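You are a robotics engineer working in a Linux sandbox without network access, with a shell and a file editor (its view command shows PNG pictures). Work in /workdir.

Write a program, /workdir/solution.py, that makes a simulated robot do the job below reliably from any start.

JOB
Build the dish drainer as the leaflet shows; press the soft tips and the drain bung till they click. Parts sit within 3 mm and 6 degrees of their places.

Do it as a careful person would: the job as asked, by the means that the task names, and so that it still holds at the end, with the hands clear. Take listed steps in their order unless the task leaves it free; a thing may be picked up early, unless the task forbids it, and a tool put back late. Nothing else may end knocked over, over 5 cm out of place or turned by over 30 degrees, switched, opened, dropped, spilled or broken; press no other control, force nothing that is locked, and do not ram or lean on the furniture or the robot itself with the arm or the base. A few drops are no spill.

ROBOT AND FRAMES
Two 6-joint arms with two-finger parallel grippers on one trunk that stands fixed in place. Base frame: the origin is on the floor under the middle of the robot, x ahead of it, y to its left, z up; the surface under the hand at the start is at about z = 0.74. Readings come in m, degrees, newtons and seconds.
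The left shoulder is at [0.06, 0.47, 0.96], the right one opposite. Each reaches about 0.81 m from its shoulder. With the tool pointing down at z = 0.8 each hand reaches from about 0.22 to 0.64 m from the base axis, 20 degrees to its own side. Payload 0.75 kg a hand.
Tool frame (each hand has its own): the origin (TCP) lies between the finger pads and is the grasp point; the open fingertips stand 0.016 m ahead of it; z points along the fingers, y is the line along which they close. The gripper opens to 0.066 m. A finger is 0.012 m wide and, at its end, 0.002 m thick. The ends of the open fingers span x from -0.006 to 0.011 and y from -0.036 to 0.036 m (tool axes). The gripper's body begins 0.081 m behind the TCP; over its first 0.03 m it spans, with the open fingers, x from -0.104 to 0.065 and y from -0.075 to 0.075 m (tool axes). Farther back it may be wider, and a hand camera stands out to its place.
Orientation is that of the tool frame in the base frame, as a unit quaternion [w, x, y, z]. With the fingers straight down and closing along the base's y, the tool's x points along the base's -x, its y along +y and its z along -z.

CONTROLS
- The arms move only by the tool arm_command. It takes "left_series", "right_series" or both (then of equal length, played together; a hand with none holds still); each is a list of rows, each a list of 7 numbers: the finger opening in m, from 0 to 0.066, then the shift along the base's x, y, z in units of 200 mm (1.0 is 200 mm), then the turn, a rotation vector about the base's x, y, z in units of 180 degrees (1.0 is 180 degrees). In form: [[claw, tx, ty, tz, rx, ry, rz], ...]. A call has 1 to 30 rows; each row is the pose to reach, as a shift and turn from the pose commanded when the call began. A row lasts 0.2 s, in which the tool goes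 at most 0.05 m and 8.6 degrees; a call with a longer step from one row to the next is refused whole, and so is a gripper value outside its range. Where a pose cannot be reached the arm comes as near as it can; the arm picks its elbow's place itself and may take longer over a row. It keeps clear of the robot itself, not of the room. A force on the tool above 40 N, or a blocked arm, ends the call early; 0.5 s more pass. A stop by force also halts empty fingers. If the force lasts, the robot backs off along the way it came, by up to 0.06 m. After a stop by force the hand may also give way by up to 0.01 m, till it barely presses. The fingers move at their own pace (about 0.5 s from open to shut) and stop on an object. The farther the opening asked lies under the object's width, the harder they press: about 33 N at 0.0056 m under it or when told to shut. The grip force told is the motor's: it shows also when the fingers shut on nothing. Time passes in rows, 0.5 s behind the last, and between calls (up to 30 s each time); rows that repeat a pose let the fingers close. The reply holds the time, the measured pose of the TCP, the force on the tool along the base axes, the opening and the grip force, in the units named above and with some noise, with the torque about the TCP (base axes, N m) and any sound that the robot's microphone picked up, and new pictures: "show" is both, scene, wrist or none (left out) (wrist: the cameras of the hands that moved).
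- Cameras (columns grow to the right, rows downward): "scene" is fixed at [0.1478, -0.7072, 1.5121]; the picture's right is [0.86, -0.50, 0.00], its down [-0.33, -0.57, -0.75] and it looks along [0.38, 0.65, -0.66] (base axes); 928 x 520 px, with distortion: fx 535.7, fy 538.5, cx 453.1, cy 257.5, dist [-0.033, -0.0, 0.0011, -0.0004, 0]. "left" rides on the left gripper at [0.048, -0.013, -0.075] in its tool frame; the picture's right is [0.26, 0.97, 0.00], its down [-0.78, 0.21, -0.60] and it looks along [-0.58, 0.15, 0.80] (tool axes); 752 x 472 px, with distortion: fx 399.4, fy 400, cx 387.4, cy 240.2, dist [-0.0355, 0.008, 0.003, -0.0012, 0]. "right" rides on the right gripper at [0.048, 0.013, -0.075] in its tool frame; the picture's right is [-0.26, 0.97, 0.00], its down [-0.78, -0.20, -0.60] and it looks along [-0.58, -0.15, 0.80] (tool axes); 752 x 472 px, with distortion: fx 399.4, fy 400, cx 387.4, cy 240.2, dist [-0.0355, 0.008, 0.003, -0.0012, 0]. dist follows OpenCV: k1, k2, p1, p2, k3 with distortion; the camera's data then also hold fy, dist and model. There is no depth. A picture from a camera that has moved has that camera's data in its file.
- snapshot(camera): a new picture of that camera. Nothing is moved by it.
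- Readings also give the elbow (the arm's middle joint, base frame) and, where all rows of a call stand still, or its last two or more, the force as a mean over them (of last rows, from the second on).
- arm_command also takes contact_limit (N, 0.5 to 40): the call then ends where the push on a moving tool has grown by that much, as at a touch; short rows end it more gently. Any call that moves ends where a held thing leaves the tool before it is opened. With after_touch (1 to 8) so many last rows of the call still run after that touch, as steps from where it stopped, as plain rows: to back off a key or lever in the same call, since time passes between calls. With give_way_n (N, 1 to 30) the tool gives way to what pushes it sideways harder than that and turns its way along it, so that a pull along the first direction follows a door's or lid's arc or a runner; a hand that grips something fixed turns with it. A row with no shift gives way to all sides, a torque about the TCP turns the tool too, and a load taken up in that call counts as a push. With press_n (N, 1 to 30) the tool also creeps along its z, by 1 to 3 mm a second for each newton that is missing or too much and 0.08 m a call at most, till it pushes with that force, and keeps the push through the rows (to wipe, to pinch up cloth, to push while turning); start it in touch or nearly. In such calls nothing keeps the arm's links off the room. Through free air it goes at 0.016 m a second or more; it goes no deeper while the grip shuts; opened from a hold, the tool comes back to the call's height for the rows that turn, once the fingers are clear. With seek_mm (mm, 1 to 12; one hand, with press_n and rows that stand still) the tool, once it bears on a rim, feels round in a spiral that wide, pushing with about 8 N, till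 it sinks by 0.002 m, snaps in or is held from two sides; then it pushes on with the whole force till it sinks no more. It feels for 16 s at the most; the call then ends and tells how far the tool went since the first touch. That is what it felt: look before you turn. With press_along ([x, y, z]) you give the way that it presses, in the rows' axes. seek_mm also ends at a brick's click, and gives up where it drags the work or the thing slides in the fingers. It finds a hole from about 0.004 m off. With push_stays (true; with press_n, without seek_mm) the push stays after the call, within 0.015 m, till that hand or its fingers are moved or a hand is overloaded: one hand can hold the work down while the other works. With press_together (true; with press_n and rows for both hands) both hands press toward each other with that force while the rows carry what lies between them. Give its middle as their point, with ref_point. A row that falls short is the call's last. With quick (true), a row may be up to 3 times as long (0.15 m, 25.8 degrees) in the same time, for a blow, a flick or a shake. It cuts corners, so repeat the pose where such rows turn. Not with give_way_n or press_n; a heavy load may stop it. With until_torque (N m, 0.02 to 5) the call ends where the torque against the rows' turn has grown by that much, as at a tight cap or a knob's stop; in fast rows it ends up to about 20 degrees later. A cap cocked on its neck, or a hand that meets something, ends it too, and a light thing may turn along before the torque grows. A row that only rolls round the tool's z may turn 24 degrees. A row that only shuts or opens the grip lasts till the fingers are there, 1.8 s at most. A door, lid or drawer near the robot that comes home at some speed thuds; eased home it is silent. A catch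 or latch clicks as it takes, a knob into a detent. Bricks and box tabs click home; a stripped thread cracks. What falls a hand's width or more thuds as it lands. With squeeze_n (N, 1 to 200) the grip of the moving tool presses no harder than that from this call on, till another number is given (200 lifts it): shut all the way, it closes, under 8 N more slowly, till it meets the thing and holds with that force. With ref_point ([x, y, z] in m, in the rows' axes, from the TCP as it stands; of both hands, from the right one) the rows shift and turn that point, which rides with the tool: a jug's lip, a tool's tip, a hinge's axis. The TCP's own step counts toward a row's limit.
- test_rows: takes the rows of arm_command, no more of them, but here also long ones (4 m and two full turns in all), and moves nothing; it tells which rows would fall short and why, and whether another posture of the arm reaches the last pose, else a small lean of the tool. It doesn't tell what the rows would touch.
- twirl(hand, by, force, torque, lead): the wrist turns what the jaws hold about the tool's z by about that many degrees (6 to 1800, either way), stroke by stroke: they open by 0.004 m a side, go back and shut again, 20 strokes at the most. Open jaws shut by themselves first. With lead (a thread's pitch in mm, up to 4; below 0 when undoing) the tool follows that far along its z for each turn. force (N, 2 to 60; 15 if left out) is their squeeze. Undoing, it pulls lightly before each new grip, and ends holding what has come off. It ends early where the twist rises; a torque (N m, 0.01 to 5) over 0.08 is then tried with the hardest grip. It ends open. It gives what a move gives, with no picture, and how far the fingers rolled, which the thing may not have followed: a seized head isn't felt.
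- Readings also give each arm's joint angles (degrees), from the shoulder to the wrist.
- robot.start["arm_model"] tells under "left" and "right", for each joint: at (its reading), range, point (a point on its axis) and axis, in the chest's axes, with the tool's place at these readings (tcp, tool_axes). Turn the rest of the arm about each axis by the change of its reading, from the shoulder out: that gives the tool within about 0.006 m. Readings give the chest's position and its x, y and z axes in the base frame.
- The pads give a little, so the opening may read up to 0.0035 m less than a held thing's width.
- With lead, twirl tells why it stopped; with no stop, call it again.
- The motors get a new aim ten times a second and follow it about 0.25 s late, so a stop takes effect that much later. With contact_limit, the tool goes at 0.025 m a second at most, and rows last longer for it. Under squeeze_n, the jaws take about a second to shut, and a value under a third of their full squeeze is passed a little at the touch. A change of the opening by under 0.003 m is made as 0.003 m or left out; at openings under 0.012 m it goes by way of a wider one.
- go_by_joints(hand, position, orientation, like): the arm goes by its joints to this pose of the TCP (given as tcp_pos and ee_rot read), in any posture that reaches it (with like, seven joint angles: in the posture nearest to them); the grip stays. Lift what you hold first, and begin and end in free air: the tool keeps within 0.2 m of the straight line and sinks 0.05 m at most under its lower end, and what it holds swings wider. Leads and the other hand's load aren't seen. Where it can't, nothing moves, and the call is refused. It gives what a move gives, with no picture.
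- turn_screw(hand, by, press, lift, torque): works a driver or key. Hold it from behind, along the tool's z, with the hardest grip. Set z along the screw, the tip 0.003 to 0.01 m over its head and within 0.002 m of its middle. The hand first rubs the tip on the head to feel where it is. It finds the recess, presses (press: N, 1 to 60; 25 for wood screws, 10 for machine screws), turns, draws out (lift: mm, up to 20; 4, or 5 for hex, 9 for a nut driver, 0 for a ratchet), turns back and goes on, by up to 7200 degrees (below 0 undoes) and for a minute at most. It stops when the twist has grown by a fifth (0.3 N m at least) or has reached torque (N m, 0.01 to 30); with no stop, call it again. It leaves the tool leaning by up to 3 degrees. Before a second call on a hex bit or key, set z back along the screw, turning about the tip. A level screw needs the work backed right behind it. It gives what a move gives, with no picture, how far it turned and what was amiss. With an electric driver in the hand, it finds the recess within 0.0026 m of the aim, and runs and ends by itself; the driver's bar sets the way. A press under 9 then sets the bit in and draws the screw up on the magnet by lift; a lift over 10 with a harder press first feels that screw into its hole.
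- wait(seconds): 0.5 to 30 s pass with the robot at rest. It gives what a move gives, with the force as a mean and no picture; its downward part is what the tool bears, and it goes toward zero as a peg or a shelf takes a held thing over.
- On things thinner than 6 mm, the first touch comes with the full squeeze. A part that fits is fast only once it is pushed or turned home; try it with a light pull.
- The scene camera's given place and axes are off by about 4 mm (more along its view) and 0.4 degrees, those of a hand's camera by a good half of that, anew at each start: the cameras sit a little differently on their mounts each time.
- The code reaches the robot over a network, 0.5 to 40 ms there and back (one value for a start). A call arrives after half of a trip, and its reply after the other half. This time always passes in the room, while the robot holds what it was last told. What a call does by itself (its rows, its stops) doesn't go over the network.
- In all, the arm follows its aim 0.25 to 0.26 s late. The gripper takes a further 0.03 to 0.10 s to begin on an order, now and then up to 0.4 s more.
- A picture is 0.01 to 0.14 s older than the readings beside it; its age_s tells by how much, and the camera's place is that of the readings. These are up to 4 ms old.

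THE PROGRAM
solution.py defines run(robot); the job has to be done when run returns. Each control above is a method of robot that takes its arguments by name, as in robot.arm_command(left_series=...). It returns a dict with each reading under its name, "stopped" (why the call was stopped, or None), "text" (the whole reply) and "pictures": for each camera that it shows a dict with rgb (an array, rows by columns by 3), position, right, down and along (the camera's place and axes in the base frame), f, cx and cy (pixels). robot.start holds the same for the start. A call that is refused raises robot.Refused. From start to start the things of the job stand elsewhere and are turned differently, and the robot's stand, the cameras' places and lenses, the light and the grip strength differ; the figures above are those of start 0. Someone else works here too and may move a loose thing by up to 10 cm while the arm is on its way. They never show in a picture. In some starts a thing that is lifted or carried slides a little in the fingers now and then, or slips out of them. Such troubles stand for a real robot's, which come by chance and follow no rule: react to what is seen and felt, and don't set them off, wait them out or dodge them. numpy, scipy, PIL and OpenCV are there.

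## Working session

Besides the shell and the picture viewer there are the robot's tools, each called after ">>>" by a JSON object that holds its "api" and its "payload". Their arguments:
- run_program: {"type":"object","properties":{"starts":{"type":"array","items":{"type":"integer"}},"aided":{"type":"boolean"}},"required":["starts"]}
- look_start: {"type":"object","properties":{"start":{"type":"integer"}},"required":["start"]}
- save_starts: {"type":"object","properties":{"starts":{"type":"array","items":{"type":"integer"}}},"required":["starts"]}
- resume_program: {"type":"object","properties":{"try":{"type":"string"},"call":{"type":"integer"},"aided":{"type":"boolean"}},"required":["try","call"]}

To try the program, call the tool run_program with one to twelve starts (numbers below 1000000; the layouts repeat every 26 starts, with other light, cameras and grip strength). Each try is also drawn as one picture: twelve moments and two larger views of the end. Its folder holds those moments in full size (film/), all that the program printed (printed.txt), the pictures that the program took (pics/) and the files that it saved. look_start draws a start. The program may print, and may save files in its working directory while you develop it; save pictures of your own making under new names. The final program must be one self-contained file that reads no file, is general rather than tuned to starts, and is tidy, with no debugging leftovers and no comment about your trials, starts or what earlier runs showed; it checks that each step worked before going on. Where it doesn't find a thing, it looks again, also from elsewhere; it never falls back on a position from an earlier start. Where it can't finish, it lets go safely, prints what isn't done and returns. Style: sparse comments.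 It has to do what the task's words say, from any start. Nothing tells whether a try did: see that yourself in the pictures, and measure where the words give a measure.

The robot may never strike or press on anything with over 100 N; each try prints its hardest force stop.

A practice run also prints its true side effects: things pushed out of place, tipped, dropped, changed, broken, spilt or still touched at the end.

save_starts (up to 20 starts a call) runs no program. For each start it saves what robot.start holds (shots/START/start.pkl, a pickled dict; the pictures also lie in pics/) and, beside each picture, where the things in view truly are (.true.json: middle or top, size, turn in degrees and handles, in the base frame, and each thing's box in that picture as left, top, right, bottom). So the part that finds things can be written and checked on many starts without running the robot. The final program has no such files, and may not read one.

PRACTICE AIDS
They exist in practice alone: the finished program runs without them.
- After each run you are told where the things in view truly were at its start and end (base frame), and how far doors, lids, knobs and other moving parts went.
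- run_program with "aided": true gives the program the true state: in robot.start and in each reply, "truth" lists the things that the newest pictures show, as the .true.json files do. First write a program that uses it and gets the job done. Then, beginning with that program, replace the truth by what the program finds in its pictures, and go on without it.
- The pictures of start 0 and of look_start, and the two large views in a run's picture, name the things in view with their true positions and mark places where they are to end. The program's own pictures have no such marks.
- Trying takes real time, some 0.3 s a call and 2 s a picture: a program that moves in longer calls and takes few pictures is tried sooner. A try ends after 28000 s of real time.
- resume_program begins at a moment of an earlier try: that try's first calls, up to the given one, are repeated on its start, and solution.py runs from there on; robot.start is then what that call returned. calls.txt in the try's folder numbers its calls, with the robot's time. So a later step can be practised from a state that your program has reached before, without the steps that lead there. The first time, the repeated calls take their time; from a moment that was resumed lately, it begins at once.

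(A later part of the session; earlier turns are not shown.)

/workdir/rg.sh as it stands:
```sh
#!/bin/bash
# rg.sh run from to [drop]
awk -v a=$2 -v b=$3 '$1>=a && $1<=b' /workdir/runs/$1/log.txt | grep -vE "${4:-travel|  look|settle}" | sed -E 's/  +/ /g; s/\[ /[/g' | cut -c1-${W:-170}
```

>>> {"api": "run_program", "payload": {"starts": [220,221,222,223,224,225,226,227,228,229,230,231]}}

```text
start 220: the program ran to its end; ended at 1243 s after 680 calls; force stops 0; side effects: none; picture: runs/027_start220/film.png
truly, at the start (base frame, m): plate hoop middle [0.518, 0.368, 0.798], turned -90.0 degrees; plate hoop middle [0.518, 0.332, 0.798], turned -90.0 degrees; plate hoop middle [0.518, 0.296, 0.798], turned -90.0 degrees; plate hoop middle [0.518, 0.26, 0.798], turned -90.0 degrees; plate hoop middle [0.518, 0.224, 0.798], turned -90.0 degrees; plate hoop middle [0.518, 0.188, 0.798], turned -90.0 degrees; bamboo peg middle [0.533, -0.202, 0.802], turned 90.0 degrees; bamboo peg middle [0.533, -0.252, 0.802], turned 90.0 degrees; bamboo peg middle [0.533, -0.302, 0.802], turned 90.0 degrees; bamboo peg middle [0.533, -0.352, 0.802], turned 90.0 degrees; white cutlery cup middle [0.681, -0.201, 0.794], turned -108.0 degrees; teal cutlery cup middle [0.693, -0.105, 0.794], turned 62.0 degrees; orange cup divider middle [0.658, 0.293, 0.803], turned -90.0 degrees; soft peg tip middle [0.398, -0.141, 0.75], turned 62.0 degrees; soft peg tip middle [0.495, -0.221, 0.762], turned 152.0 degrees; soft peg tip middle [0.585, -0.205, 0.762], turned -130.0 degrees
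truly, at the end (base frame, m): plate hoop middle [0.507, -0.033, 0.804], turned -90.0 degrees; plate hoop middle [0.506, -0.001, 0.804], turned -90.0 degrees; plate hoop middle [0.506, 0.032, 0.804], turned -90.0 degrees; plate hoop middle [0.507, 0.064, 0.804], turned -90.0 degrees; plate hoop middle [0.506, 0.096, 0.804], turned -90.0 degrees; plate hoop middle [0.507, 0.127, 0.804], turned -90.0 degrees; bamboo peg middle [0.596, 0.071, 0.808], turned 151.0 degrees; bamboo peg middle [0.596, 0.123, 0.808], turned -16.0 degrees; bamboo peg middle [0.597, -0.033, 0.808], turned 165.0 degrees; white cutlery cup middle [0.582, -0.105, 0.8], turned 0.0 degrees; teal cutlery cup middle [0.511, -0.105, 0.8], turned 90.0 degrees; orange cup divider middle [0.512, -0.104, 0.813], turned 89.0 degrees; soft peg tip middle [0.596, 0.071, 0.855], turned -160.0 degrees; soft peg tip middle [0.597, 0.019, 0.855], turned -133.0 degrees; soft peg tip middle [0.597, -0.033, 0.855], turned -69.0 degrees; orange drain bung middle [0.452, -0.106, 0.771], turned 165.0 degrees
The dish drainer is built.

start 221: the program ran to its end; ended at 1202 s after 681 calls; force stops 0; side effects: none; picture: runs/027_start221/film.png
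truly, at the start (base frame, m): plate hoop middle [0.518, 0.368, 0.798], turned -90.0 degrees; plate hoop middle [0.518, 0.332, 0.798], turned -90.0 degrees; plate hoop middle [0.518, 0.296, 0.798], turned -90.0 degrees; plate hoop middle [0.518, 0.26, 0.798], turned -90.0 degrees; plate hoop middle [0.518, 0.224, 0.798], turned -90.0 degrees; plate hoop middle [0.518, 0.188, 0.798], turned -90.0 degrees; bamboo peg middle [0.533, -0.202, 0.802], turned 90.0 degrees; bamboo peg middle [0.533, -0.252, 0.802], turned 90.0 degrees; bamboo peg middle [0.533, -0.302, 0.802], turned 90.0 degrees; bamboo peg middle [0.533, -0.352, 0.802], turned 90.0 degrees; white cutlery cup middle [0.632, -0.419, 0.79], turned 168.0 degrees; teal cutlery cup middle [0.695, -0.207, 0.794], turned 96.0 degrees; orange cup divider middle [0.658, 0.293, 0.803], turned -90.0 degrees; soft peg tip middle [0.414, -0.409, 0.75], turned 22.0 degrees; soft peg tip middle [0.526, -0.418, 0.749], turned -176.0 degrees; soft peg tip middle [0.574, -0.285, 0.762], turned -148.0 degrees
truly, at the end (base frame, m): plate hoop middle [0.507, -0.032, 0.804], turned -90.0 degrees; plate hoop middle [0.506, 0.0, 0.804], turned -90.0 degrees; plate hoop middle [0.506, 0.032, 0.804], turned -90.0 degrees; plate hoop middle [0.506, 0.064, 0.804], turned -90.0 degrees; plate hoop middle [0.506, 0.096, 0.804], turned -90.0 degrees; plate hoop middle [0.506, 0.127, 0.804], turned -90.0 degrees; bamboo peg middle [0.596, 0.071, 0.808], turned 133.0 degrees; bamboo peg middle [0.596, 0.019, 0.808], turned 165.0 degrees; bamboo peg middle [0.596, 0.123, 0.808], turned -75.0 degrees; bamboo peg middle [0.597, -0.033, 0.808], turned 165.0 degrees; white cutlery cup middle [0.58, -0.106, 0.8], turned -180.0 degrees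; teal cutlery cup middle [0.511, -0.106, 0.8], turned 89.0 degrees; orange cup divider middle [0.512, -0.105, 0.813], turned 89.0 degrees; soft peg tip middle [0.596, 0.123, 0.855], turned 73.0 degrees; soft peg tip middle [0.596, 0.071, 0.855], turned -96.0 degrees; soft peg tip middle [0.597, -0.033, 0.855], turned -77.0 degrees
The dish drainer is built.

start 222: the program ran to its end; ended at 1431 s after 781 calls; force stops 0; side effects: none; picture: runs/027_start222/film.png
truly, at the start (base frame, m): plate hoop middle [0.568, 0.368, 0.798], turned -90.0 degrees; plate hoop middle [0.568, 0.332, 0.798], turned -90.0 degrees; plate hoop middle [0.568, 0.296, 0.798], turned -90.0 degrees; plate hoop middle [0.568, 0.26, 0.798], turned -90.0 degrees; plate hoop middle [0.568, 0.224, 0.798], turned -90.0 degrees; plate hoop middle [0.568, 0.188, 0.798], turned -90.0 degrees; bamboo peg middle [0.583, -0.202, 0.802], turned 90.0 degrees; bamboo peg middle [0.583, -0.252, 0.802], turned 90.0 degrees; bamboo peg middle [0.583, -0.302, 0.802], turned 90.0 degrees; bamboo peg middle [0.583, -0.352, 0.802], turned 90.0 degrees; white cutlery cup middle [0.748, -0.247, 0.794], turned -167.0 degrees; teal cutlery cup middle [0.649, -0.245, 0.794], turned 12.0 degrees; orange cup divider middle [0.708, 0.293, 0.803], turned -90.0 degrees; soft peg tip middle [0.448, -0.141, 0.75], turned -55.0 degrees; soft peg tip middle [0.518, -0.373, 0.762], turned 84.0 degrees; soft peg tip middle [0.465, -0.283, 0.762], turned 135.0 degrees
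truly, at the end (base frame, m): plate hoop middle [0.556, -0.032, 0.804], turned -90.0 degrees; plate hoop middle [0.557, 0.0, 0.804], turned -90.0 degrees; plate hoop middle [0.557, 0.032, 0.804], turned -90.0 degrees; plate hoop middle [0.556, 0.064, 0.804], turned -90.0 degrees; plate hoop middle [0.557, 0.096, 0.804], turned -90.0 degrees; plate hoop middle [0.556, 0.128, 0.804], turned -90.0 degrees; bamboo peg middle [0.646, 0.071, 0.808], turned -121.0 degrees; bamboo peg middle [0.646, 0.019, 0.808], turned 152.0 degrees; bamboo peg middle [0.646, 0.123, 0.808], turned -60.0 degrees; bamboo peg middle [0.646, -0.033, 0.808], turned 164.0 degrees; white cutlery cup middle [0.631, -0.105, 0.8], turned 180.0 degrees; teal cutlery cup middle [0.561, -0.105, 0.8], turned -90.0 degrees; orange cup divider middle [0.562, -0.104, 0.813], turned 90.0 degrees; soft peg tip middle [0.646, 0.123, 0.855], turned 70.0 degrees; soft peg tip middle [0.646, 0.071, 0.855], turned -149.0 degrees; soft peg tip middle [0.646, 0.019, 0.855], turned -150.0 degrees
Trouble: the tip is not where it was
The dish drainer is built.

start 223: the program ran to its end; ended at 1317 s after 720 calls; force stops 0; side effects: none; picture: runs/027_start223/film.png
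truly, at the start (base frame, m): plate hoop middle [0.518, 0.368, 0.798], turned -90.0 degrees; plate hoop middle [0.518, 0.332, 0.798], turned -90.0 degrees; plate hoop middle [0.518, 0.296, 0.798], turned -90.0 degrees; plate hoop middle [0.518, 0.26, 0.798], turned -90.0 degrees; plate hoop middle [0.518, 0.224, 0.798], turned -90.0 degrees; plate hoop middle [0.518, 0.188, 0.798], turned -90.0 degrees; bamboo peg middle [0.533, -0.202, 0.802], turned 90.0 degrees; bamboo peg middle [0.533, -0.252, 0.802], turned 90.0 degrees; bamboo peg middle [0.533, -0.302, 0.802], turned 90.0 degrees; bamboo peg middle [0.533, -0.352, 0.802], turned 90.0 degrees; white cutlery cup middle [0.611, -0.466, 0.766], turned 110.0 degrees; teal cutlery cup middle [0.676, -0.077, 0.794], turned -122.0 degrees; orange cup divider middle [0.658, 0.293, 0.803], turned -90.0 degrees; soft peg tip middle [0.495, -0.181, 0.762], turned 128.0 degrees; soft peg tip middle [0.423, -0.284, 0.762], turned 19.0 degrees; soft peg tip middle [0.477, -0.445, 0.75], turned -165.0 degrees
truly, at the end (base frame, m): plate hoop middle [0.506, -0.032, 0.804], turned -90.0 degrees; plate hoop middle [0.506, 0.0, 0.804], turned -90.0 degrees; plate hoop middle [0.506, 0.032, 0.804], turned -90.0 degrees; plate hoop middle [0.506, 0.064, 0.804], turned -90.0 degrees; plate hoop middle [0.506, 0.096, 0.804], turned -90.0 degrees; plate hoop middle [0.506, 0.128, 0.804], turned -90.0 degrees; bamboo peg middle [0.596, 0.071, 0.808], turned 134.0 degrees; bamboo peg middle [0.596, 0.019, 0.808], turned 165.0 degrees; bamboo peg middle [0.596, 0.123, 0.808], turned -61.0 degrees; bamboo peg middle [0.596, -0.033, 0.808], turned 179.0 degrees; white cutlery cup middle [0.58, -0.105, 0.8], turned 90.0 degrees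; teal cutlery cup middle [0.51, -0.105, 0.8], turned 91.0 degrees; orange cup divider middle [0.511, -0.105, 0.813], turned 91.0 degrees; soft peg tip middle [0.596, 0.071, 0.855], turned 119.0 degrees; soft peg tip middle [0.596, 0.019, 0.855], turned -41.0 degrees; soft peg tip middle [0.596, 0.123, 0.855], turned 150.0 degrees
The dish drainer is built.

start 224: the program ran to its end; ended at 1459 s after 808 calls; force stops 0; side effects: none; picture: runs/027_start224/film.png
truly, at the start (base frame, m): plate hoop middle [0.518, 0.368, 0.798], turned -90.0 degrees; plate hoop middle [0.518, 0.332, 0.798], turned -90.0 degrees; plate hoop middle [0.518, 0.296, 0.798], turned -90.0 degrees; plate hoop middle [0.518, 0.26, 0.798], turned -90.0 degrees; plate hoop middle [0.518, 0.224, 0.798], turned -90.0 degrees; plate hoop middle [0.518, 0.188, 0.798], turned -90.0 degrees; bamboo peg middle [0.533, -0.202, 0.802], turned 90.0 degrees; bamboo peg middle [0.533, -0.252, 0.802], turned 90.0 degrees; bamboo peg middle [0.533, -0.302, 0.802], turned 90.0 degrees; bamboo peg middle [0.533, -0.352, 0.802], turned 90.0 degrees; white cutlery cup middle [0.65, -0.442, 0.782], turned 171.0 degrees; teal cutlery cup middle [0.689, -0.185, 0.794], turned 37.0 degrees; orange cup divider middle [0.658, 0.293, 0.803], turned -90.0 degrees; soft peg tip middle [0.412, -0.26, 0.762], turned -31.0 degrees; soft peg tip middle [0.461, -0.44, 0.751], turned 100.0 degrees; soft peg tip middle [0.361, -0.09, 0.751], turned 86.0 degrees
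truly, at the end (base frame, m): plate hoop middle [0.506, -0.031, 0.804], turned -90.0 degrees; plate hoop middle [0.506, 0.001, 0.804], turned -90.0 degrees; plate hoop middle [0.506, 0.033, 0.804], turned -90.0 degrees; plate hoop middle [0.506, 0.064, 0.804], turned -90.0 degrees; plate hoop middle [0.506, 0.096, 0.804], turned -90.0 degrees; plate hoop middle [0.506, 0.129, 0.804], turned -90.0 degrees; bamboo peg middle [0.596, 0.072, 0.808], turned 150.0 degrees; bamboo peg middle [0.596, 0.02, 0.808], turned 167.0 degrees; bamboo peg middle [0.596, 0.124, 0.808], turned -89.0 degrees; bamboo peg middle [0.596, -0.032, 0.808], turned -178.0 degrees; white cutlery cup middle [0.581, -0.104, 0.8], turned -180.0 degrees; teal cutlery cup middle [0.51, -0.104, 0.8], turned -90.0 degrees; orange cup divider middle [0.511, -0.104, 0.813], turned 90.0 degrees; soft peg tip middle [0.596, 0.02, 0.855], turned 34.0 degrees; soft peg tip middle [0.596, 0.072, 0.855], turned -163.0 degrees; soft peg tip middle [0.596, -0.032, 0.855], turned -178.0 degrees
The dish drainer is built.

start 225: the program ran to its end; ended at 1342 s after 758 calls; force stops 0; side effects: none; picture: runs/027_start225/film.png
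truly, at the start (base frame, m): plate hoop middle [0.518, 0.368, 0.798], turned -90.0 degrees; plate hoop middle [0.518, 0.332, 0.798], turned -90.0 degrees; plate hoop middle [0.518, 0.296, 0.798], turned -90.0 degrees; plate hoop middle [0.518, 0.26, 0.798], turned -90.0 degrees; plate hoop middle [0.518, 0.224, 0.798], turned -90.0 degrees; plate hoop middle [0.518, 0.188, 0.798], turned -90.0 degrees; bamboo peg middle [0.533, -0.202, 0.802], turned 90.0 degrees; bamboo peg middle [0.533, -0.252, 0.802], turned 90.0 degrees; bamboo peg middle [0.533, -0.302, 0.802], turned 90.0 degrees; bamboo peg middle [0.533, -0.352, 0.802], turned 90.0 degrees; white cutlery cup middle [0.597, -0.207, 0.794], turned -7.0 degrees; teal cutlery cup middle [0.677, -0.275, 0.794], turned -19.0 degrees; orange cup divider middle [0.658, 0.293, 0.803], turned -90.0 degrees; soft peg tip middle [0.412, -0.292, 0.762], turned 149.0 degrees; soft peg tip middle [0.564, -0.298, 0.762], turned -18.0 degrees; soft peg tip middle [0.398, -0.216, 0.75], turned -93.0 degrees
truly, at the end (base frame, m): plate hoop middle [0.506, -0.032, 0.804], turned -90.0 degrees; plate hoop middle [0.506, 0.0, 0.804], turned -90.0 degrees; plate hoop middle [0.506, 0.032, 0.804], turned -90.0 degrees; plate hoop middle [0.507, 0.064, 0.804], turned -90.0 degrees; plate hoop middle [0.506, 0.096, 0.804], turned -90.0 degrees; plate hoop middle [0.506, 0.128, 0.804], turned -90.0 degrees; bamboo peg middle [0.597, 0.071, 0.808], turned 149.0 degrees; bamboo peg middle [0.596, 0.019, 0.808], turned 167.0 degrees; bamboo peg middle [0.596, 0.123, 0.808], turned -59.0 degrees; bamboo peg middle [0.597, -0.033, 0.808], turned 179.0 degrees; white cutlery cup middle [0.581, -0.105, 0.8], turned 90.0 degrees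; teal cutlery cup middle [0.511, -0.105, 0.8], turned -90.0 degrees; orange cup divider middle [0.512, -0.104, 0.813], turned -90.0 degrees; soft peg tip middle [0.596, 0.123, 0.855], turned -150.0 degrees; soft peg tip middle [0.596, 0.019, 0.855], turned 39.0 degrees; soft peg tip middle [0.597, 0.071, 0.855], turned -48.0 degrees
The dish drainer is built.

start 226: the program ran to its end; ended at 1442 s after 776 calls; force stops 0; side effects: none; picture: runs/027_start226/film.png
truly, at the start (base frame, m): plate hoop middle [0.568, 0.418, 0.798], turned -90.0 degrees; plate hoop middle [0.568, 0.382, 0.798], turned -90.0 degrees; plate hoop middle [0.568, 0.346, 0.798], turned -90.0 degrees; plate hoop middle [0.568, 0.31, 0.798], turned -90.0 degrees; plate hoop middle [0.568, 0.274, 0.798], turned -90.0 degrees; plate hoop middle [0.568, 0.238, 0.798], turned -90.0 degrees; bamboo peg middle [0.583, -0.152, 0.802], turned 90.0 degrees; bamboo peg middle [0.583, -0.202, 0.802], turned 90.0 degrees; bamboo peg middle [0.583, -0.252, 0.802], turned 90.0 degrees; bamboo peg middle [0.583, -0.302, 0.802], turned 90.0 degrees; white cutlery cup middle [0.76, -0.258, 0.794], turned 5.0 degrees; teal cutlery cup middle [0.725, -0.119, 0.794], turned -9.0 degrees; orange cup divider middle [0.708, 0.343, 0.803], turned -90.0 degrees; soft peg tip middle [0.551, -0.242, 0.762], turned -159.0 degrees; soft peg tip middle [0.626, -0.254, 0.762], turned 178.0 degrees; soft peg tip middle [0.494, -0.264, 0.762], turned 14.0 degrees
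truly, at the end (base frame, m): plate hoop middle [0.556, 0.017, 0.804], turned -90.0 degrees; plate hoop middle [0.556, 0.05, 0.804], turned -90.0 degrees; plate hoop middle [0.556, 0.081, 0.804], turned -90.0 degrees; plate hoop middle [0.557, 0.113, 0.804], turned -90.0 degrees; plate hoop middle [0.556, 0.145, 0.804], turned -90.0 degrees; plate hoop middle [0.556, 0.177, 0.804], turned -90.0 degrees; bamboo peg middle [0.646, 0.12, 0.808], turned -90.0 degrees; bamboo peg middle [0.646, 0.068, 0.808], turned -138.0 degrees; bamboo peg middle [0.646, 0.173, 0.808], turned -104.0 degrees; bamboo peg middle [0.647, 0.017, 0.808], turned 59.0 degrees; white cutlery cup middle [0.631, -0.056, 0.8], turned -1.0 degrees; teal cutlery cup middle [0.561, -0.055, 0.8], turned 91.0 degrees; orange cup divider middle [0.562, -0.055, 0.813], turned 91.0 degrees; soft peg tip middle [0.646, 0.12, 0.855], turned -60.0 degrees; soft peg tip middle [0.646, 0.173, 0.855], turned -86.0 degrees; soft peg tip middle [0.646, 0.068, 0.855], turned 112.0 degrees
The dish drainer is built.

start 227: the program ran to its end; ended at 1380 s after 795 calls; force stops 0; side effects: none; picture: runs/027_start227/film.png
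truly, at the start (base frame, m): plate hoop middle [0.518, 0.368, 0.798], turned -90.0 degrees; plate hoop middle [0.518, 0.332, 0.798], turned -90.0 degrees; plate hoop middle [0.518, 0.296, 0.798], turned -90.0 degrees; plate hoop middle [0.518, 0.26, 0.798], turned -90.0 degrees; plate hoop middle [0.518, 0.224, 0.798], turned -90.0 degrees; plate hoop middle [0.518, 0.188, 0.798], turned -90.0 degrees; bamboo peg middle [0.533, -0.202, 0.802], turned 90.0 degrees; bamboo peg middle [0.533, -0.252, 0.802], turned 90.0 degrees; bamboo peg middle [0.533, -0.302, 0.802], turned 90.0 degrees; bamboo peg middle [0.533, -0.352, 0.802], turned 90.0 degrees; white cutlery cup middle [0.677, -0.159, 0.794], turned -123.0 degrees; teal cutlery cup middle [0.761, -0.289, 0.782], turned -100.0 degrees; orange cup divider middle [0.658, 0.293, 0.803], turned -90.0 degrees; soft peg tip middle [0.498, -0.265, 0.762], turned 45.0 degrees; soft peg tip middle [0.397, -0.061, 0.75], turned 61.0 degrees; soft peg tip middle [0.563, -0.338, 0.762], turned 53.0 degrees
truly, at the end (base frame, m): plate hoop middle [0.506, -0.032, 0.804], turned -90.0 degrees; plate hoop middle [0.506, 0.0, 0.804], turned -90.0 degrees; plate hoop middle [0.506, 0.032, 0.804], turned -90.0 degrees; plate hoop middle [0.506, 0.064, 0.804], turned -90.0 degrees; plate hoop middle [0.506, 0.096, 0.804], turned -90.0 degrees; plate hoop middle [0.506, 0.128, 0.804], turned -90.0 degrees; bamboo peg middle [0.596, 0.071, 0.808], turned 135.0 degrees; bamboo peg middle [0.597, 0.019, 0.808], turned 166.0 degrees; bamboo peg middle [0.596, 0.123, 0.808], turned -78.0 degrees; bamboo peg middle [0.597, -0.033, 0.808], turned 59.0 degrees; white cutlery cup middle [0.581, -0.104, 0.8], turned -90.0 degrees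; teal cutlery cup middle [0.51, -0.105, 0.8], turned -91.0 degrees; orange cup divider middle [0.51, -0.105, 0.813], turned 89.0 degrees; soft peg tip middle [0.597, 0.019, 0.855], turned 15.0 degrees; soft peg tip middle [0.596, 0.071, 0.855], turned -152.0 degrees; soft peg tip middle [0.596, 0.123, 0.855], turned 149.0 degrees
The dish drainer is built.

start 228: the program ran to its end; ended at 2103 s after 1030 calls; force stops 1, the hardest at 40 N; side effects: none; picture: runs/027_start228/film.png
truly, at the start (base frame, m): plate hoop middle [0.518, 0.368, 0.798], turned -90.0 degrees; plate hoop middle [0.518, 0.332, 0.798], turned -90.0 degrees; plate hoop middle [0.518, 0.296, 0.798], turned -90.0 degrees; plate hoop middle [0.518, 0.26, 0.798], turned -90.0 degrees; plate hoop middle [0.518, 0.224, 0.798], turned -90.0 degrees; plate hoop middle [0.518, 0.188, 0.798], turned -90.0 degrees; bamboo peg middle [0.533, -0.202, 0.802], turned 90.0 degrees; bamboo peg middle [0.533, -0.252, 0.802], turned 90.0 degrees; bamboo peg middle [0.533, -0.302, 0.802], turned 90.0 degrees; bamboo peg middle [0.533, -0.352, 0.802], turned 90.0 degrees; white cutlery cup middle [0.624, -0.213, 0.794], turned -13.0 degrees; teal cutlery cup middle [0.676, -0.392, 0.794], turned 36.0 degrees; orange cup divider middle [0.658, 0.293, 0.803], turned -90.0 degrees; soft peg tip middle [0.414, -0.251, 0.762], turned -18.0 degrees; soft peg tip middle [0.437, -0.359, 0.762], turned -148.0 degrees; soft peg tip middle [0.362, -0.201, 0.749], turned -5.0 degrees
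truly, at the end (base frame, m): plate hoop middle [0.507, -0.032, 0.804], turned -90.0 degrees; plate hoop middle [0.506, -0.001, 0.804], turned -90.0 degrees; plate hoop middle [0.506, 0.032, 0.804], turned -90.0 degrees; plate hoop middle [0.506, 0.064, 0.804], turned -90.0 degrees; plate hoop middle [0.506, 0.127, 0.804], turned 90.0 degrees; plate hoop middle [0.506, 0.096, 0.804], turned -90.0 degrees; bamboo peg middle [0.596, 0.071, 0.808], turned 165.0 degrees; bamboo peg middle [0.596, 0.019, 0.808], turned 166.0 degrees; bamboo peg middle [0.596, 0.123, 0.808], turned -21.0 degrees; bamboo peg middle [0.597, -0.033, 0.808], turned -179.0 degrees; white cutlery cup middle [0.581, -0.106, 0.8], turned 90.0 degrees; teal cutlery cup middle [0.511, -0.105, 0.8], turned 90.0 degrees; orange cup divider middle [0.512, -0.104, 0.813], turned 90.0 degrees; soft peg tip middle [0.596, 0.019, 0.855], turned 75.0 degrees; soft peg tip middle [0.596, 0.123, 0.855], turned -63.0 degrees; soft peg tip middle [0.596, 0.071, 0.855], turned 30.0 degrees
Trouble: the left arm cannot reach on
Trouble: the left arm was stopped: stopped in row 11 (left hand): the force on the tool passed its limit at 40 N (the readings are from after the stop); the commanded pose is now the measured one
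Trouble: the hoop is not where it was
Trouble: the hoop is not where it was
Trouble: the hoop is not home
Trouble: the hoop is not to be made out in the fingers
Trouble: the hoop is not to be made out in the fingers
Trouble: there is no place for the hoop
Trouble: there is no place for the hoop
Trouble: there is no place for the hoop
Trouble: the hoop is not home
The dish drainer is built.

start 229: the program ran to its end; ended at 1476 s after 795 calls; force stops 0; side effects: none; picture: runs/027_start229/film.png
truly, at the start (base frame, m): plate hoop middle [0.518, 0.368, 0.798], turned -90.0 degrees; plate hoop middle [0.518, 0.332, 0.798], turned -90.0 degrees; plate hoop middle [0.518, 0.296, 0.798], turned -90.0 degrees; plate hoop middle [0.518, 0.26, 0.798], turned -90.0 degrees; plate hoop middle [0.518, 0.224, 0.798], turned -90.0 degrees; plate hoop middle [0.518, 0.188, 0.798], turned -90.0 degrees; bamboo peg middle [0.533, -0.202, 0.802], turned 90.0 degrees; bamboo peg middle [0.533, -0.252, 0.802], turned 90.0 degrees; bamboo peg middle [0.533, -0.302, 0.802], turned 90.0 degrees; bamboo peg middle [0.533, -0.352, 0.802], turned 90.0 degrees; white cutlery cup middle [0.637, -0.434, 0.788], turned -132.0 degrees; teal cutlery cup middle [0.683, -0.225, 0.794], turned 172.0 degrees; orange cup divider middle [0.658, 0.293, 0.803], turned -90.0 degrees; soft peg tip middle [0.666, -0.051, 0.762], turned -146.0 degrees; soft peg tip middle [0.429, -0.247, 0.762], turned -31.0 degrees; soft peg tip middle [0.574, -0.393, 0.762], turned -66.0 degrees
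truly, at the end (base frame, m): plate hoop middle [0.506, -0.033, 0.804], turned -90.0 degrees; plate hoop middle [0.506, 0.0, 0.804], turned -90.0 degrees; plate hoop middle [0.506, 0.032, 0.804], turned -90.0 degrees; plate hoop middle [0.506, 0.064, 0.804], turned -90.0 degrees; plate hoop middle [0.506, 0.095, 0.804], turned -90.0 degrees; plate hoop middle [0.506, 0.127, 0.804], turned -90.0 degrees; bamboo peg middle [0.596, 0.071, 0.808], turned 134.0 degrees; bamboo peg middle [0.596, 0.123, 0.808], turned -73.0 degrees; bamboo peg middle [0.597, -0.033, 0.808], turned 179.0 degrees; white cutlery cup middle [0.58, -0.106, 0.8], turned -90.0 degrees; teal cutlery cup middle [0.511, -0.105, 0.8], turned 90.0 degrees; orange cup divider middle [0.512, -0.105, 0.813], turned 89.0 degrees; soft peg tip middle [0.596, 0.123, 0.855], turned 27.0 degrees; soft peg tip middle [0.596, 0.071, 0.855], turned 57.0 degrees; soft peg tip middle [0.597, -0.033, 0.855], turned 39.0 degrees; soft peg tip middle [0.596, 0.019, 0.855], turned -179.0 degrees
Trouble: the right arm was stopped: stopped in row 9 (right hand): the held thing left the tool; the commanded pose is now the measured one
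The dish drainer is built.

start 230: the program ran to its end; ended at 1348 s after 727 calls; force stops 0; side effects: none; picture: runs/027_start230/film.png
truly, at the start (base frame, m): plate hoop middle [0.518, 0.368, 0.798], turned -90.0 degrees; plate hoop middle [0.518, 0.332, 0.798], turned -90.0 degrees; plate hoop middle [0.518, 0.296, 0.798], turned -90.0 degrees; plate hoop middle [0.518, 0.26, 0.798], turned -90.0 degrees; plate hoop middle [0.518, 0.224, 0.798], turned -90.0 degrees; plate hoop middle [0.518, 0.188, 0.798], turned -90.0 degrees; bamboo peg middle [0.533, -0.202, 0.802], turned 90.0 degrees; bamboo peg middle [0.533, -0.252, 0.802], turned 90.0 degrees; bamboo peg middle [0.533, -0.302, 0.802], turned 90.0 degrees; bamboo peg middle [0.533, -0.352, 0.802], turned 90.0 degrees; white cutlery cup middle [0.754, -0.34, 0.79], turned 52.0 degrees; teal cutlery cup middle [0.616, -0.199, 0.794], turned 178.0 degrees; orange cup divider middle [0.658, 0.293, 0.803], turned -90.0 degrees; soft peg tip middle [0.5, -0.318, 0.762], turned 106.0 degrees; soft peg tip middle [0.369, -0.388, 0.75], turned -115.0 degrees; soft peg tip middle [0.396, -0.099, 0.75], turned 163.0 degrees
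truly, at the end (base frame, m): plate hoop middle [0.506, -0.032, 0.804], turned -90.0 degrees; plate hoop middle [0.506, 0.0, 0.804], turned -90.0 degrees; plate hoop middle [0.506, 0.032, 0.804], turned -90.0 degrees; plate hoop middle [0.506, 0.064, 0.804], turned -90.0 degrees; plate hoop middle [0.506, 0.096, 0.804], turned -90.0 degrees; plate hoop middle [0.506, 0.128, 0.804], turned -90.0 degrees; bamboo peg middle [0.596, 0.071, 0.808], turned 166.0 degrees; bamboo peg middle [0.596, 0.019, 0.808], turned 166.0 degrees; bamboo peg middle [0.596, 0.123, 0.808], turned -16.0 degrees; bamboo peg middle [0.596, -0.033, 0.808], turned 58.0 degrees; white cutlery cup middle [0.579, -0.106, 0.8], turned 90.0 degrees; teal cutlery cup middle [0.51, -0.106, 0.8], turned 90.0 degrees; orange cup divider middle [0.51, -0.105, 0.813], turned 90.0 degrees; soft peg tip middle [0.596, 0.123, 0.855], turned -153.0 degrees; soft peg tip middle [0.596, -0.033, 0.855], turned 46.0 degrees; soft peg tip middle [0.596, 0.019, 0.855], turned 108.0 degrees
Trouble: the bung is not where it was
The dish drainer is built.

start 231: the program ran to its end; ended at 1525 s after 798 calls; force stops 0; side effects: none; picture: runs/027_start231/film.png
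truly, at the start (base frame, m): plate hoop middle [0.518, 0.418, 0.798], turned -90.0 degrees; plate hoop middle [0.518, 0.382, 0.798], turned -90.0 degrees; plate hoop middle [0.518, 0.346, 0.798], turned -90.0 degrees; plate hoop middle [0.518, 0.31, 0.798], turned -90.0 degrees; plate hoop middle [0.518, 0.274, 0.798], turned -90.0 degrees; plate hoop middle [0.518, 0.238, 0.798], turned -90.0 degrees; bamboo peg middle [0.533, -0.152, 0.802], turned 90.0 degrees; bamboo peg middle [0.533, -0.202, 0.802], turned 90.0 degrees; bamboo peg middle [0.533, -0.252, 0.802], turned 90.0 degrees; bamboo peg middle [0.533, -0.302, 0.802], turned 90.0 degrees; white cutlery cup middle [0.589, -0.382, 0.782], turned 9.0 degrees; teal cutlery cup middle [0.701, -0.217, 0.794], turned 171.0 degrees; orange cup divider middle [0.658, 0.343, 0.803], turned -90.0 degrees; soft peg tip middle [0.682, 0.091, 0.762], turned 10.0 degrees; soft peg tip middle [0.571, -0.147, 0.762], turned 19.0 degrees; soft peg tip middle [0.473, -0.145, 0.762], turned -61.0 degrees
truly, at the end (base frame, m): plate hoop middle [0.506, 0.018, 0.804], turned -90.0 degrees; plate hoop middle [0.506, 0.05, 0.804], turned -90.0 degrees; plate hoop middle [0.506, 0.082, 0.804], turned -90.0 degrees; plate hoop middle [0.506, 0.112, 0.804], turned -90.0 degrees; plate hoop middle [0.506, 0.146, 0.804], turned -90.0 degrees; plate hoop middle [0.506, 0.178, 0.804], turned -90.0 degrees; bamboo peg middle [0.596, 0.121, 0.808], turned -84.0 degrees; bamboo peg middle [0.596, 0.173, 0.808], turned -80.0 degrees; bamboo peg middle [0.596, 0.017, 0.808], turned 156.0 degrees; white cutlery cup middle [0.58, -0.055, 0.8], turned 90.0 degrees; teal cutlery cup middle [0.51, -0.055, 0.8], turned 89.0 degrees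; orange cup divider middle [0.509, -0.055, 0.813], turned -91.0 degrees; soft peg tip middle [0.596, 0.173, 0.855], turned -3.0 degrees; soft peg tip middle [0.596, 0.017, 0.855], turned 75.0 degrees; soft peg tip middle [0.596, 0.121, 0.855], turned 0.0 degrees; orange drain bung middle [0.451, -0.055, 0.771], turned -177.0 degrees
The dish drainer is built.
```

```bash
cd /workdir; python3 sm.py 027; n=$(grep "TROUBLE" runs/027_start228/log.txt | head -1| cut -d' ' -f1); ./rg.sh 027_start228 $((n-25)) $((n+60)) "  look" | cut -c1-150 | head -90
```

```text
start220  Bs Ps Ps P>s Ps T_s Ts T_s Ts Hs Hs Hs Hs Hs Hs Ws C_s D>s 1243s [] 
start221  Bs Ps Ps P>s Ps Ts Ts T_s Ts Hs Hs Hs Hs Hs Hs Ws Cs D>s 1202s [] 
start222  Bf_s P>s Ps P>s Ps T_! T?s Ts T_s Ts Hs Hs Hs Hs Hs Hs Ws C_s D>s 1431s [] 
start223  Bs P?f_s Ps P>s Ps Ts Ts T_s Ts Hs Hs Hss Hs Hs Hs Ws Cs D>s 1317s [] 
start224  B_s Ps Ps P>s Ps T_s Ts T_s T_s Hs Hs Hs Hs Hs Hs Ws C_s D>s 1459s [] 
start225  Bf__s Ps Ps P>s Ps Ts Ts T_s Ts Hs Hs Hs Hs Hs Hs Ws Cs D>>>s 1342s [] 
start226  Bf_s Pf_>s P>s P>s Ps T_s T_s T_s Ts Hs Hs Hs Hs Hs Hs Ws Cs D>s 1442s [] 
start227  Bf__s Ps Ps P>s Ps T_s Ts T_s Ts Hs Hs Hs Hs Hs Hs Ws Cs D>s 1380s [] 
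start228  Bf_>ss?s Ps Ps P>ss Ps Ts Ts T_! T#! Ts Ts Hs Hs Hs H! Hs H! Hs! H?f_>>! H>! H>! H! H! H>>>s! H?f_>s Ws Cs D>s Hs 2103s [] 
start229  Bf_s Pf_s Ps P>s Ps Ts Ts Ts Ts Hs Hs Hs Hs Hs Hs Ws C_#! C?s D>s 1476s [] 
start230  B_! B?s Ps Ps P>s Ps Ts T_s T_s T_s Hs Hs Hs Hs Hs Hs Wf_s Cs D>s 1348s [] 
start231  Bf_s Pf_>s Ps P>s Ps T_s Ts Ts Ts Hs Hs Hs Hs Hs Hs Ws C_s Ds 1526s [] 
341 660| check the tip on peg 3 share 0.94 support 61 [0.23 0.03 0.01 -0.1 0.12 0. ] [0.32 0.33 0.11]
341 660| ===== the tip on peg 1
341 660| travel right 1 1.0 [32.51 25.66 107.26 -27.03 59.61 20.41]
343 666| travel right 2 1.0 [-10.44 43.55 91.02 45.32 83.22 55.33]
344 671| inspect tip [-91.98 -361.79 22.89] [-0.01 0.01 1. ] share 0.89 rival 0.64 1
344 671| PICK tip right 4.7 [16.48 27.65 110.7 -0.12 40.51 3.17] [0. 0. -1.] [2.9 0.78 22. ]
344 671| travel right 2 1.0 [16.57 21.59 109.76 0.01 47.51 3.07]
346 678| confirm tip share 0.93 support 32 [0.17 0.01 0.15 -0.2 -0.58 -0.46]
347 679| settle [0.93 0.09 0.61]
348 681| settle [0.36 -0.25 0.73]
350 684| grasp tip right width 17.4 [-0.65 -0.94 -0.85 -0.19 0.03 -0.2 ]
352 688| NEXT lay 4.2
352 688| travel right 2 1.0 [59.27 49.96 60.38 1.15 69. -0.83]
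354 693| measure tip 1 share 1.00 support 17 [0.95 -0.02 0.51 1.09 3.11 -0.01] [0.32 0.27 0.8 ]
355 695| settle [-0.57 0.05 2.24]
356 697| lay tip right [-0.31 0.19 0.57 0.18 0.13 -0.06]
360 702| PICK tip left 1.4 [-59.53 42.12 88.19 0.95 29.71 0.79] [-0.34 0. -0.94] [0.2 0.75 22.39]
360 702| travel right 1 1.0 [-5. -25. 115. 0. 80. 0.]
361 707| travel left 2 1.0 [-59.52 34.79 92.49 0.97 32.73 0.78]
364 710| confirm tip share 1.00 support 7 [-0.17 -0.6 0.13 0.11 -0.03 -0. ]
364 710| TROUBLE the left arm cannot reach on
366 713| ===== the tip on peg 1
366 713| PICK tip left 1.4 [-59.62 42.19 87.99 1.17 29.91 0.54] [-0.34 0. -0.94] [0.2 0.75 22.39]
366 713| travel left 2 1.0 [-59.62 34.88 92.27 1.18 32.94 0.54]
368 717| !! stopped in row 11 (left hand): the force on the tool passed its limit at 40 N (the reading None
368 717| TROUBLE the left arm was stopped: stopped in row 11 (left hand): the force on the tool passed its limit at 40 N (the readings are from after 
371 721| ===== the tip on peg 1
371 721| PICK tip left 1.4 [-59.62 42.19 87.99 1.17 29.91 0.54] [-0.34 0. -0.94] [0.2 0.75 22.39]
372 722| travel left 2 1.0 [-59.62 34.88 92.27 1.18 32.94 0.54]
375 730| confirm tip share 0.90 support 36 [0.65 1.31 0.4 0.17 0.12 -0. ]
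376 732| settle [-2.04 -1.82 1.83]
377 733| settle [-0.3 0.89 1.19]
378 734| settle [-1.33 -0.62 1.16]
379 736| settle [-1.04 0.22 0.33]
381 739| grasp tip left width 14.2 [-0.63 -0.12 0.28 0.1 -0.11 -0.48]
383 742| NEXT seat 0.5
383 742| travel left 1 1.0 [-33.61 51.74 40.35 2.35 68.07 -3.8 ]
386 747| travel right 1 1.0 [41.12 51.71 37.73 14.14 49.44 -76.42]
388 753| measure tip 2 share 0.86 support 25 [-0.19 0.17 0.2 -0.2 1.03 -0.08] [0.39 0.21 0.35]
388 753| travel right 1 1.0 [41.11 52.2 36.79 14.07 49.87 -76.3 ]
389 754| measure tip 3 share 0.92 support 39 [-0.55 0.34 0.38 -0.22 -1.15 -0.26] [0.31 0.2 0.24]
389 754| travel right 2 1.0 [61.87 48.83 35.39 -24.51 66.34 43.54]
390 758| measure tip 4 share 0.83 support 42 [-0.6 0.36 0.39 -0.2 -1.34 -0.2 ] [0.3 0.2 0.23]
390 758| confirm peg share 0.86 support 202 [-0.41 -0.28 -0. -0.34 -0.36 0.01]
391 760| settle [-2.55 -3.5 0. ]
392 761| settle [-0.4 -1.24 -1.94]
393 762| settle [0.72 -1.48 3.16]
394 763| settle [-0.92 0.39 -1.87]
396 766| sink step 3.0 force 1.3 height 13.9 [0.36 0.39] 0.0176
397 767| sink step 3.0 force 1.9 height 8.1 [0.05 -0.59] 0.0176
398 768| sink step 4.5 force 1.3 height 4.0 [1.06 0.12] 0.0176
399 769| sink step 4.2 force 1.5 height 0.7 [0.36 0.03] 0.0176
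400 770| sink step 3.2 force 2.1 height -0.3 [1.28 3.04] 0.0176
401 771| sink step 3.0 force 3.6 height -0.4 [0.8 2.47] 0.0176
402 772| sink step 3.0 force 6.0 height -0.2 [0.74 1.71] 0.0176
403 774| sink step 3.0 force 9.2 height -0.3 [1.96 -0.39] 0.0176
404 775| !! snap
404 775| sink step 3.0 force 13.4 height -1.3 [1.55 -0.99] 0.0176
410 782| check the tip on peg 1 share 0.90 support 53 [-0.47 -0.35 -0.11 0.05 0.33 -0. ] [0.32 0.22 0.39]
410 782| ===== the tip on peg 4
410 782| travel right 1 1.0 [30.26 43.48 69.55 -10.13 62.85 26.3 ]
411 785| travel right 2 1.0 [9.82 46.89 70.7 40.3 61.16 138.45]
412 791| inspect tip [38.66 -234.9 22.31] [-0.02 -0.01 1. ] share 0.95 rival 0.69 1
412 791| PICK tip right 1.6 [14.9 44.27 87.11 52.23 36.42 -93.49] [-0.57 0. -0.82] [-0.92 -3.44 21.82]
412 791| travel right 2 1.0 [12.27 37.53 91.85 50.2 39.24 -93.08]
415 801| confirm tip share 0.94 support 39 [-0.1 -0.61 0.33 -0.21 0.13 -1.41]
416 802| settle [-0.15 0.56 0.07]
417 804| settle [-1.19 -0.67 -0.07]
418 805| settle [-0.56 -0.06 -0.17]
420 809| grasp tip right width 14.2 [0.53 0.95 0.22 0.2 -0.02 0.26]
422 812| NEXT seat 0.6
422 812| travel right 2 1.0 [37.65 53.12 42.31 6.48 49.26 -9.53]
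424 816| travel left 1 1.0 [-22.34 55.39 44.03 -68.67 60.33 -116.1 ]
```

```bash
cd /workdir; n=$(grep "TROUBLE" runs/027_start229/log.txt | head -1| cut -d' ' -f1); ./rg.sh 027_start229 $((n-14)) $((n+20)) "  look" | cut -c1-150 | head -40
```

```text
665 1216| travel right 1 1.0 [19.85 23.16 99.67 42.54 77.09 99.18]
666 1221| ribs [[0.008727324565905723, 0.007677841071844732], [0.09471200457106711, 0.26139633905528964]]
666 1221| inspect teal cup [-221.07 -180.24 42.97] [-0.01 -0. 1. ] share 0.75 rival 0.61 -3.0776387574336694
666 1221| PICK teal cup right 0.7 [47.63 32.87 92.89 2.89 75.13 5.29] [0.34 0. -0.94] [-4.87 0. 76.61]
666 1221| travel left 1 1.0 [5. -25. 115. 0. 80. 0.]
667 1225| travel right 1 1.0 [47.42 31.05 86.68 2.74 83.15 5.43]
669 1231| confirm teal cup share 1.00 support 36 [-0.21 -0.08 -1.01 0.23 0.22 0.3 ]
670 1233| settle [0.04 -0.66 -0.39]
671 1234| settle [-0.94 0.66 0.56]
672 1235| settle [-0.91 -0.75 -1.33]
673 1236| settle [-0.92 -0.93 -0.85]
674 1238| settle [-0.64 -0.57 -0.7 ]
676 1241| grasp teal cup right width 51.2 [0.74 -0.05 0.69 -0.07 -0.08 -0.02]
678 1244| NEXT seat 0.5
678 1244| travel right 2 1.0 [43.42 41.15 66.85 -15.53 59.69 -131.18]
679 1247| !! stopped in row 9 (right hand): the held thing left the tool; the commanded pose is now the None
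679 1247| TROUBLE the right arm was stopped: stopped in row 9 (right hand): the held thing left the tool; the commanded pose is now the measured one
683 1252| ===== the teal cup
684 1252| travel right 1 1.0 [-5. -25. 115. 0. 80. 0.]
685 1256| travel right 1 1.0 [31.57 12.03 88.41 28. 75.06 72.93]
687 1261| travel right 1 1.0 [-0.24 23.21 102.68 61.22 70.53 114.34]
688 1265| spot teal cup examine [-165.7 -218.8 32. ] 2 (array([-180.69, -240.65, 25.54]), array([-0.24, -0.97, -0.01]), '0.79 184')
688 1265| found teal cup (array([-180.69, -240.65, 25.54]), array([-0.24, -0.97, -0.01]))
688 1265| travel right 1 1.0 [5.32 22.98 108.51 44.64 70.48 93.28]
689 1269| travel right 1 1.0 [50.41 13.37 110.48 -10.29 63.41 76.17]
690 1273| ribs [[], []]
690 1273| inspect teal cup [-178.69 -236.83 26.61] [0.23 0.97 -0. ] share 0.76 rival 0.76 0.0
690 1273| travel right 2 1.0 [-8.87 37.37 126.06 68.13 80.87 -60.79]
691 1279| ribs [[], []]
691 1279| inspect teal cup [-178.98 -236.6 27.05] [0.23 0.97 0. ] share 0.69 rival 0.67 0.0
691 1279| travel right 2 1.0 [50.23 37.91 72.83 -16.8 90.4 -143.52]
693 1288| ribs [[0.18280211215763376], [0.008063913014511244]]
693 1288| inspect teal cup [-180.11 -241.39 26.98] [-0.23 -0.97 -0. ] share 0.67 rival 0.64 3.1210052890462627
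693 1288| PICK teal cup right 1.2 [18.13 22.27 138.15 92.83 30.27 32.68] [-0.82 0. -0.57] [-3.19 0. 77.9 ]
693 1288| travel right 2 1.0 [13.29 12.98 141.2 77.95 32.72 44.72]
696 1302| confirm teal cup share 0.84 support 53 [0.69 1.04 -0.32 0.54 0.24 -0.33]
697 1304| settle [-4.18 -0.52 0.76]
698 1305| settle [-0.85 0.52 0.3 ]
699 1306| settle [-0.55 -0.43 -0.55]
```

```bash
cd /workdir; ls; wc -l src/*.py; ls runs | tail -15
```

```text
G.pkl
__pycache__
cat.py
dev.py
ed.py
extra.json
fin.sh
hull.npy
lg.sh
mk.sh
old
p1.py
p2.py
p3.py
pfit.py
pics
rg.sh
rs.py
runs
shots
sm.py
solution.py
src
start0
t.py
t2.py
t3.py
t4.py
t5.py
t6.py
t7.py
tplan.py
v
   210 src/a_base.py
   273 src/b_cam.py
   120 src/c_kit.py
   314 src/d_arm.py
   323 src/e_shape.py
   103 src/f_room.py
   205 src/g_plan.py
   351 src/h_look.py
   233 src/i_hands.py
   275 src/j_job.py
    40 src/x_dev.py
     0 src/y_run.py
    29 src/z_drop.py
  2476 total
027_start220
027_start221
027_start222
027_start223
027_start224
027_start225
027_start226
027_start227
027_start228
027_start229
027_start230
027_start231
old0
old18
old3
```

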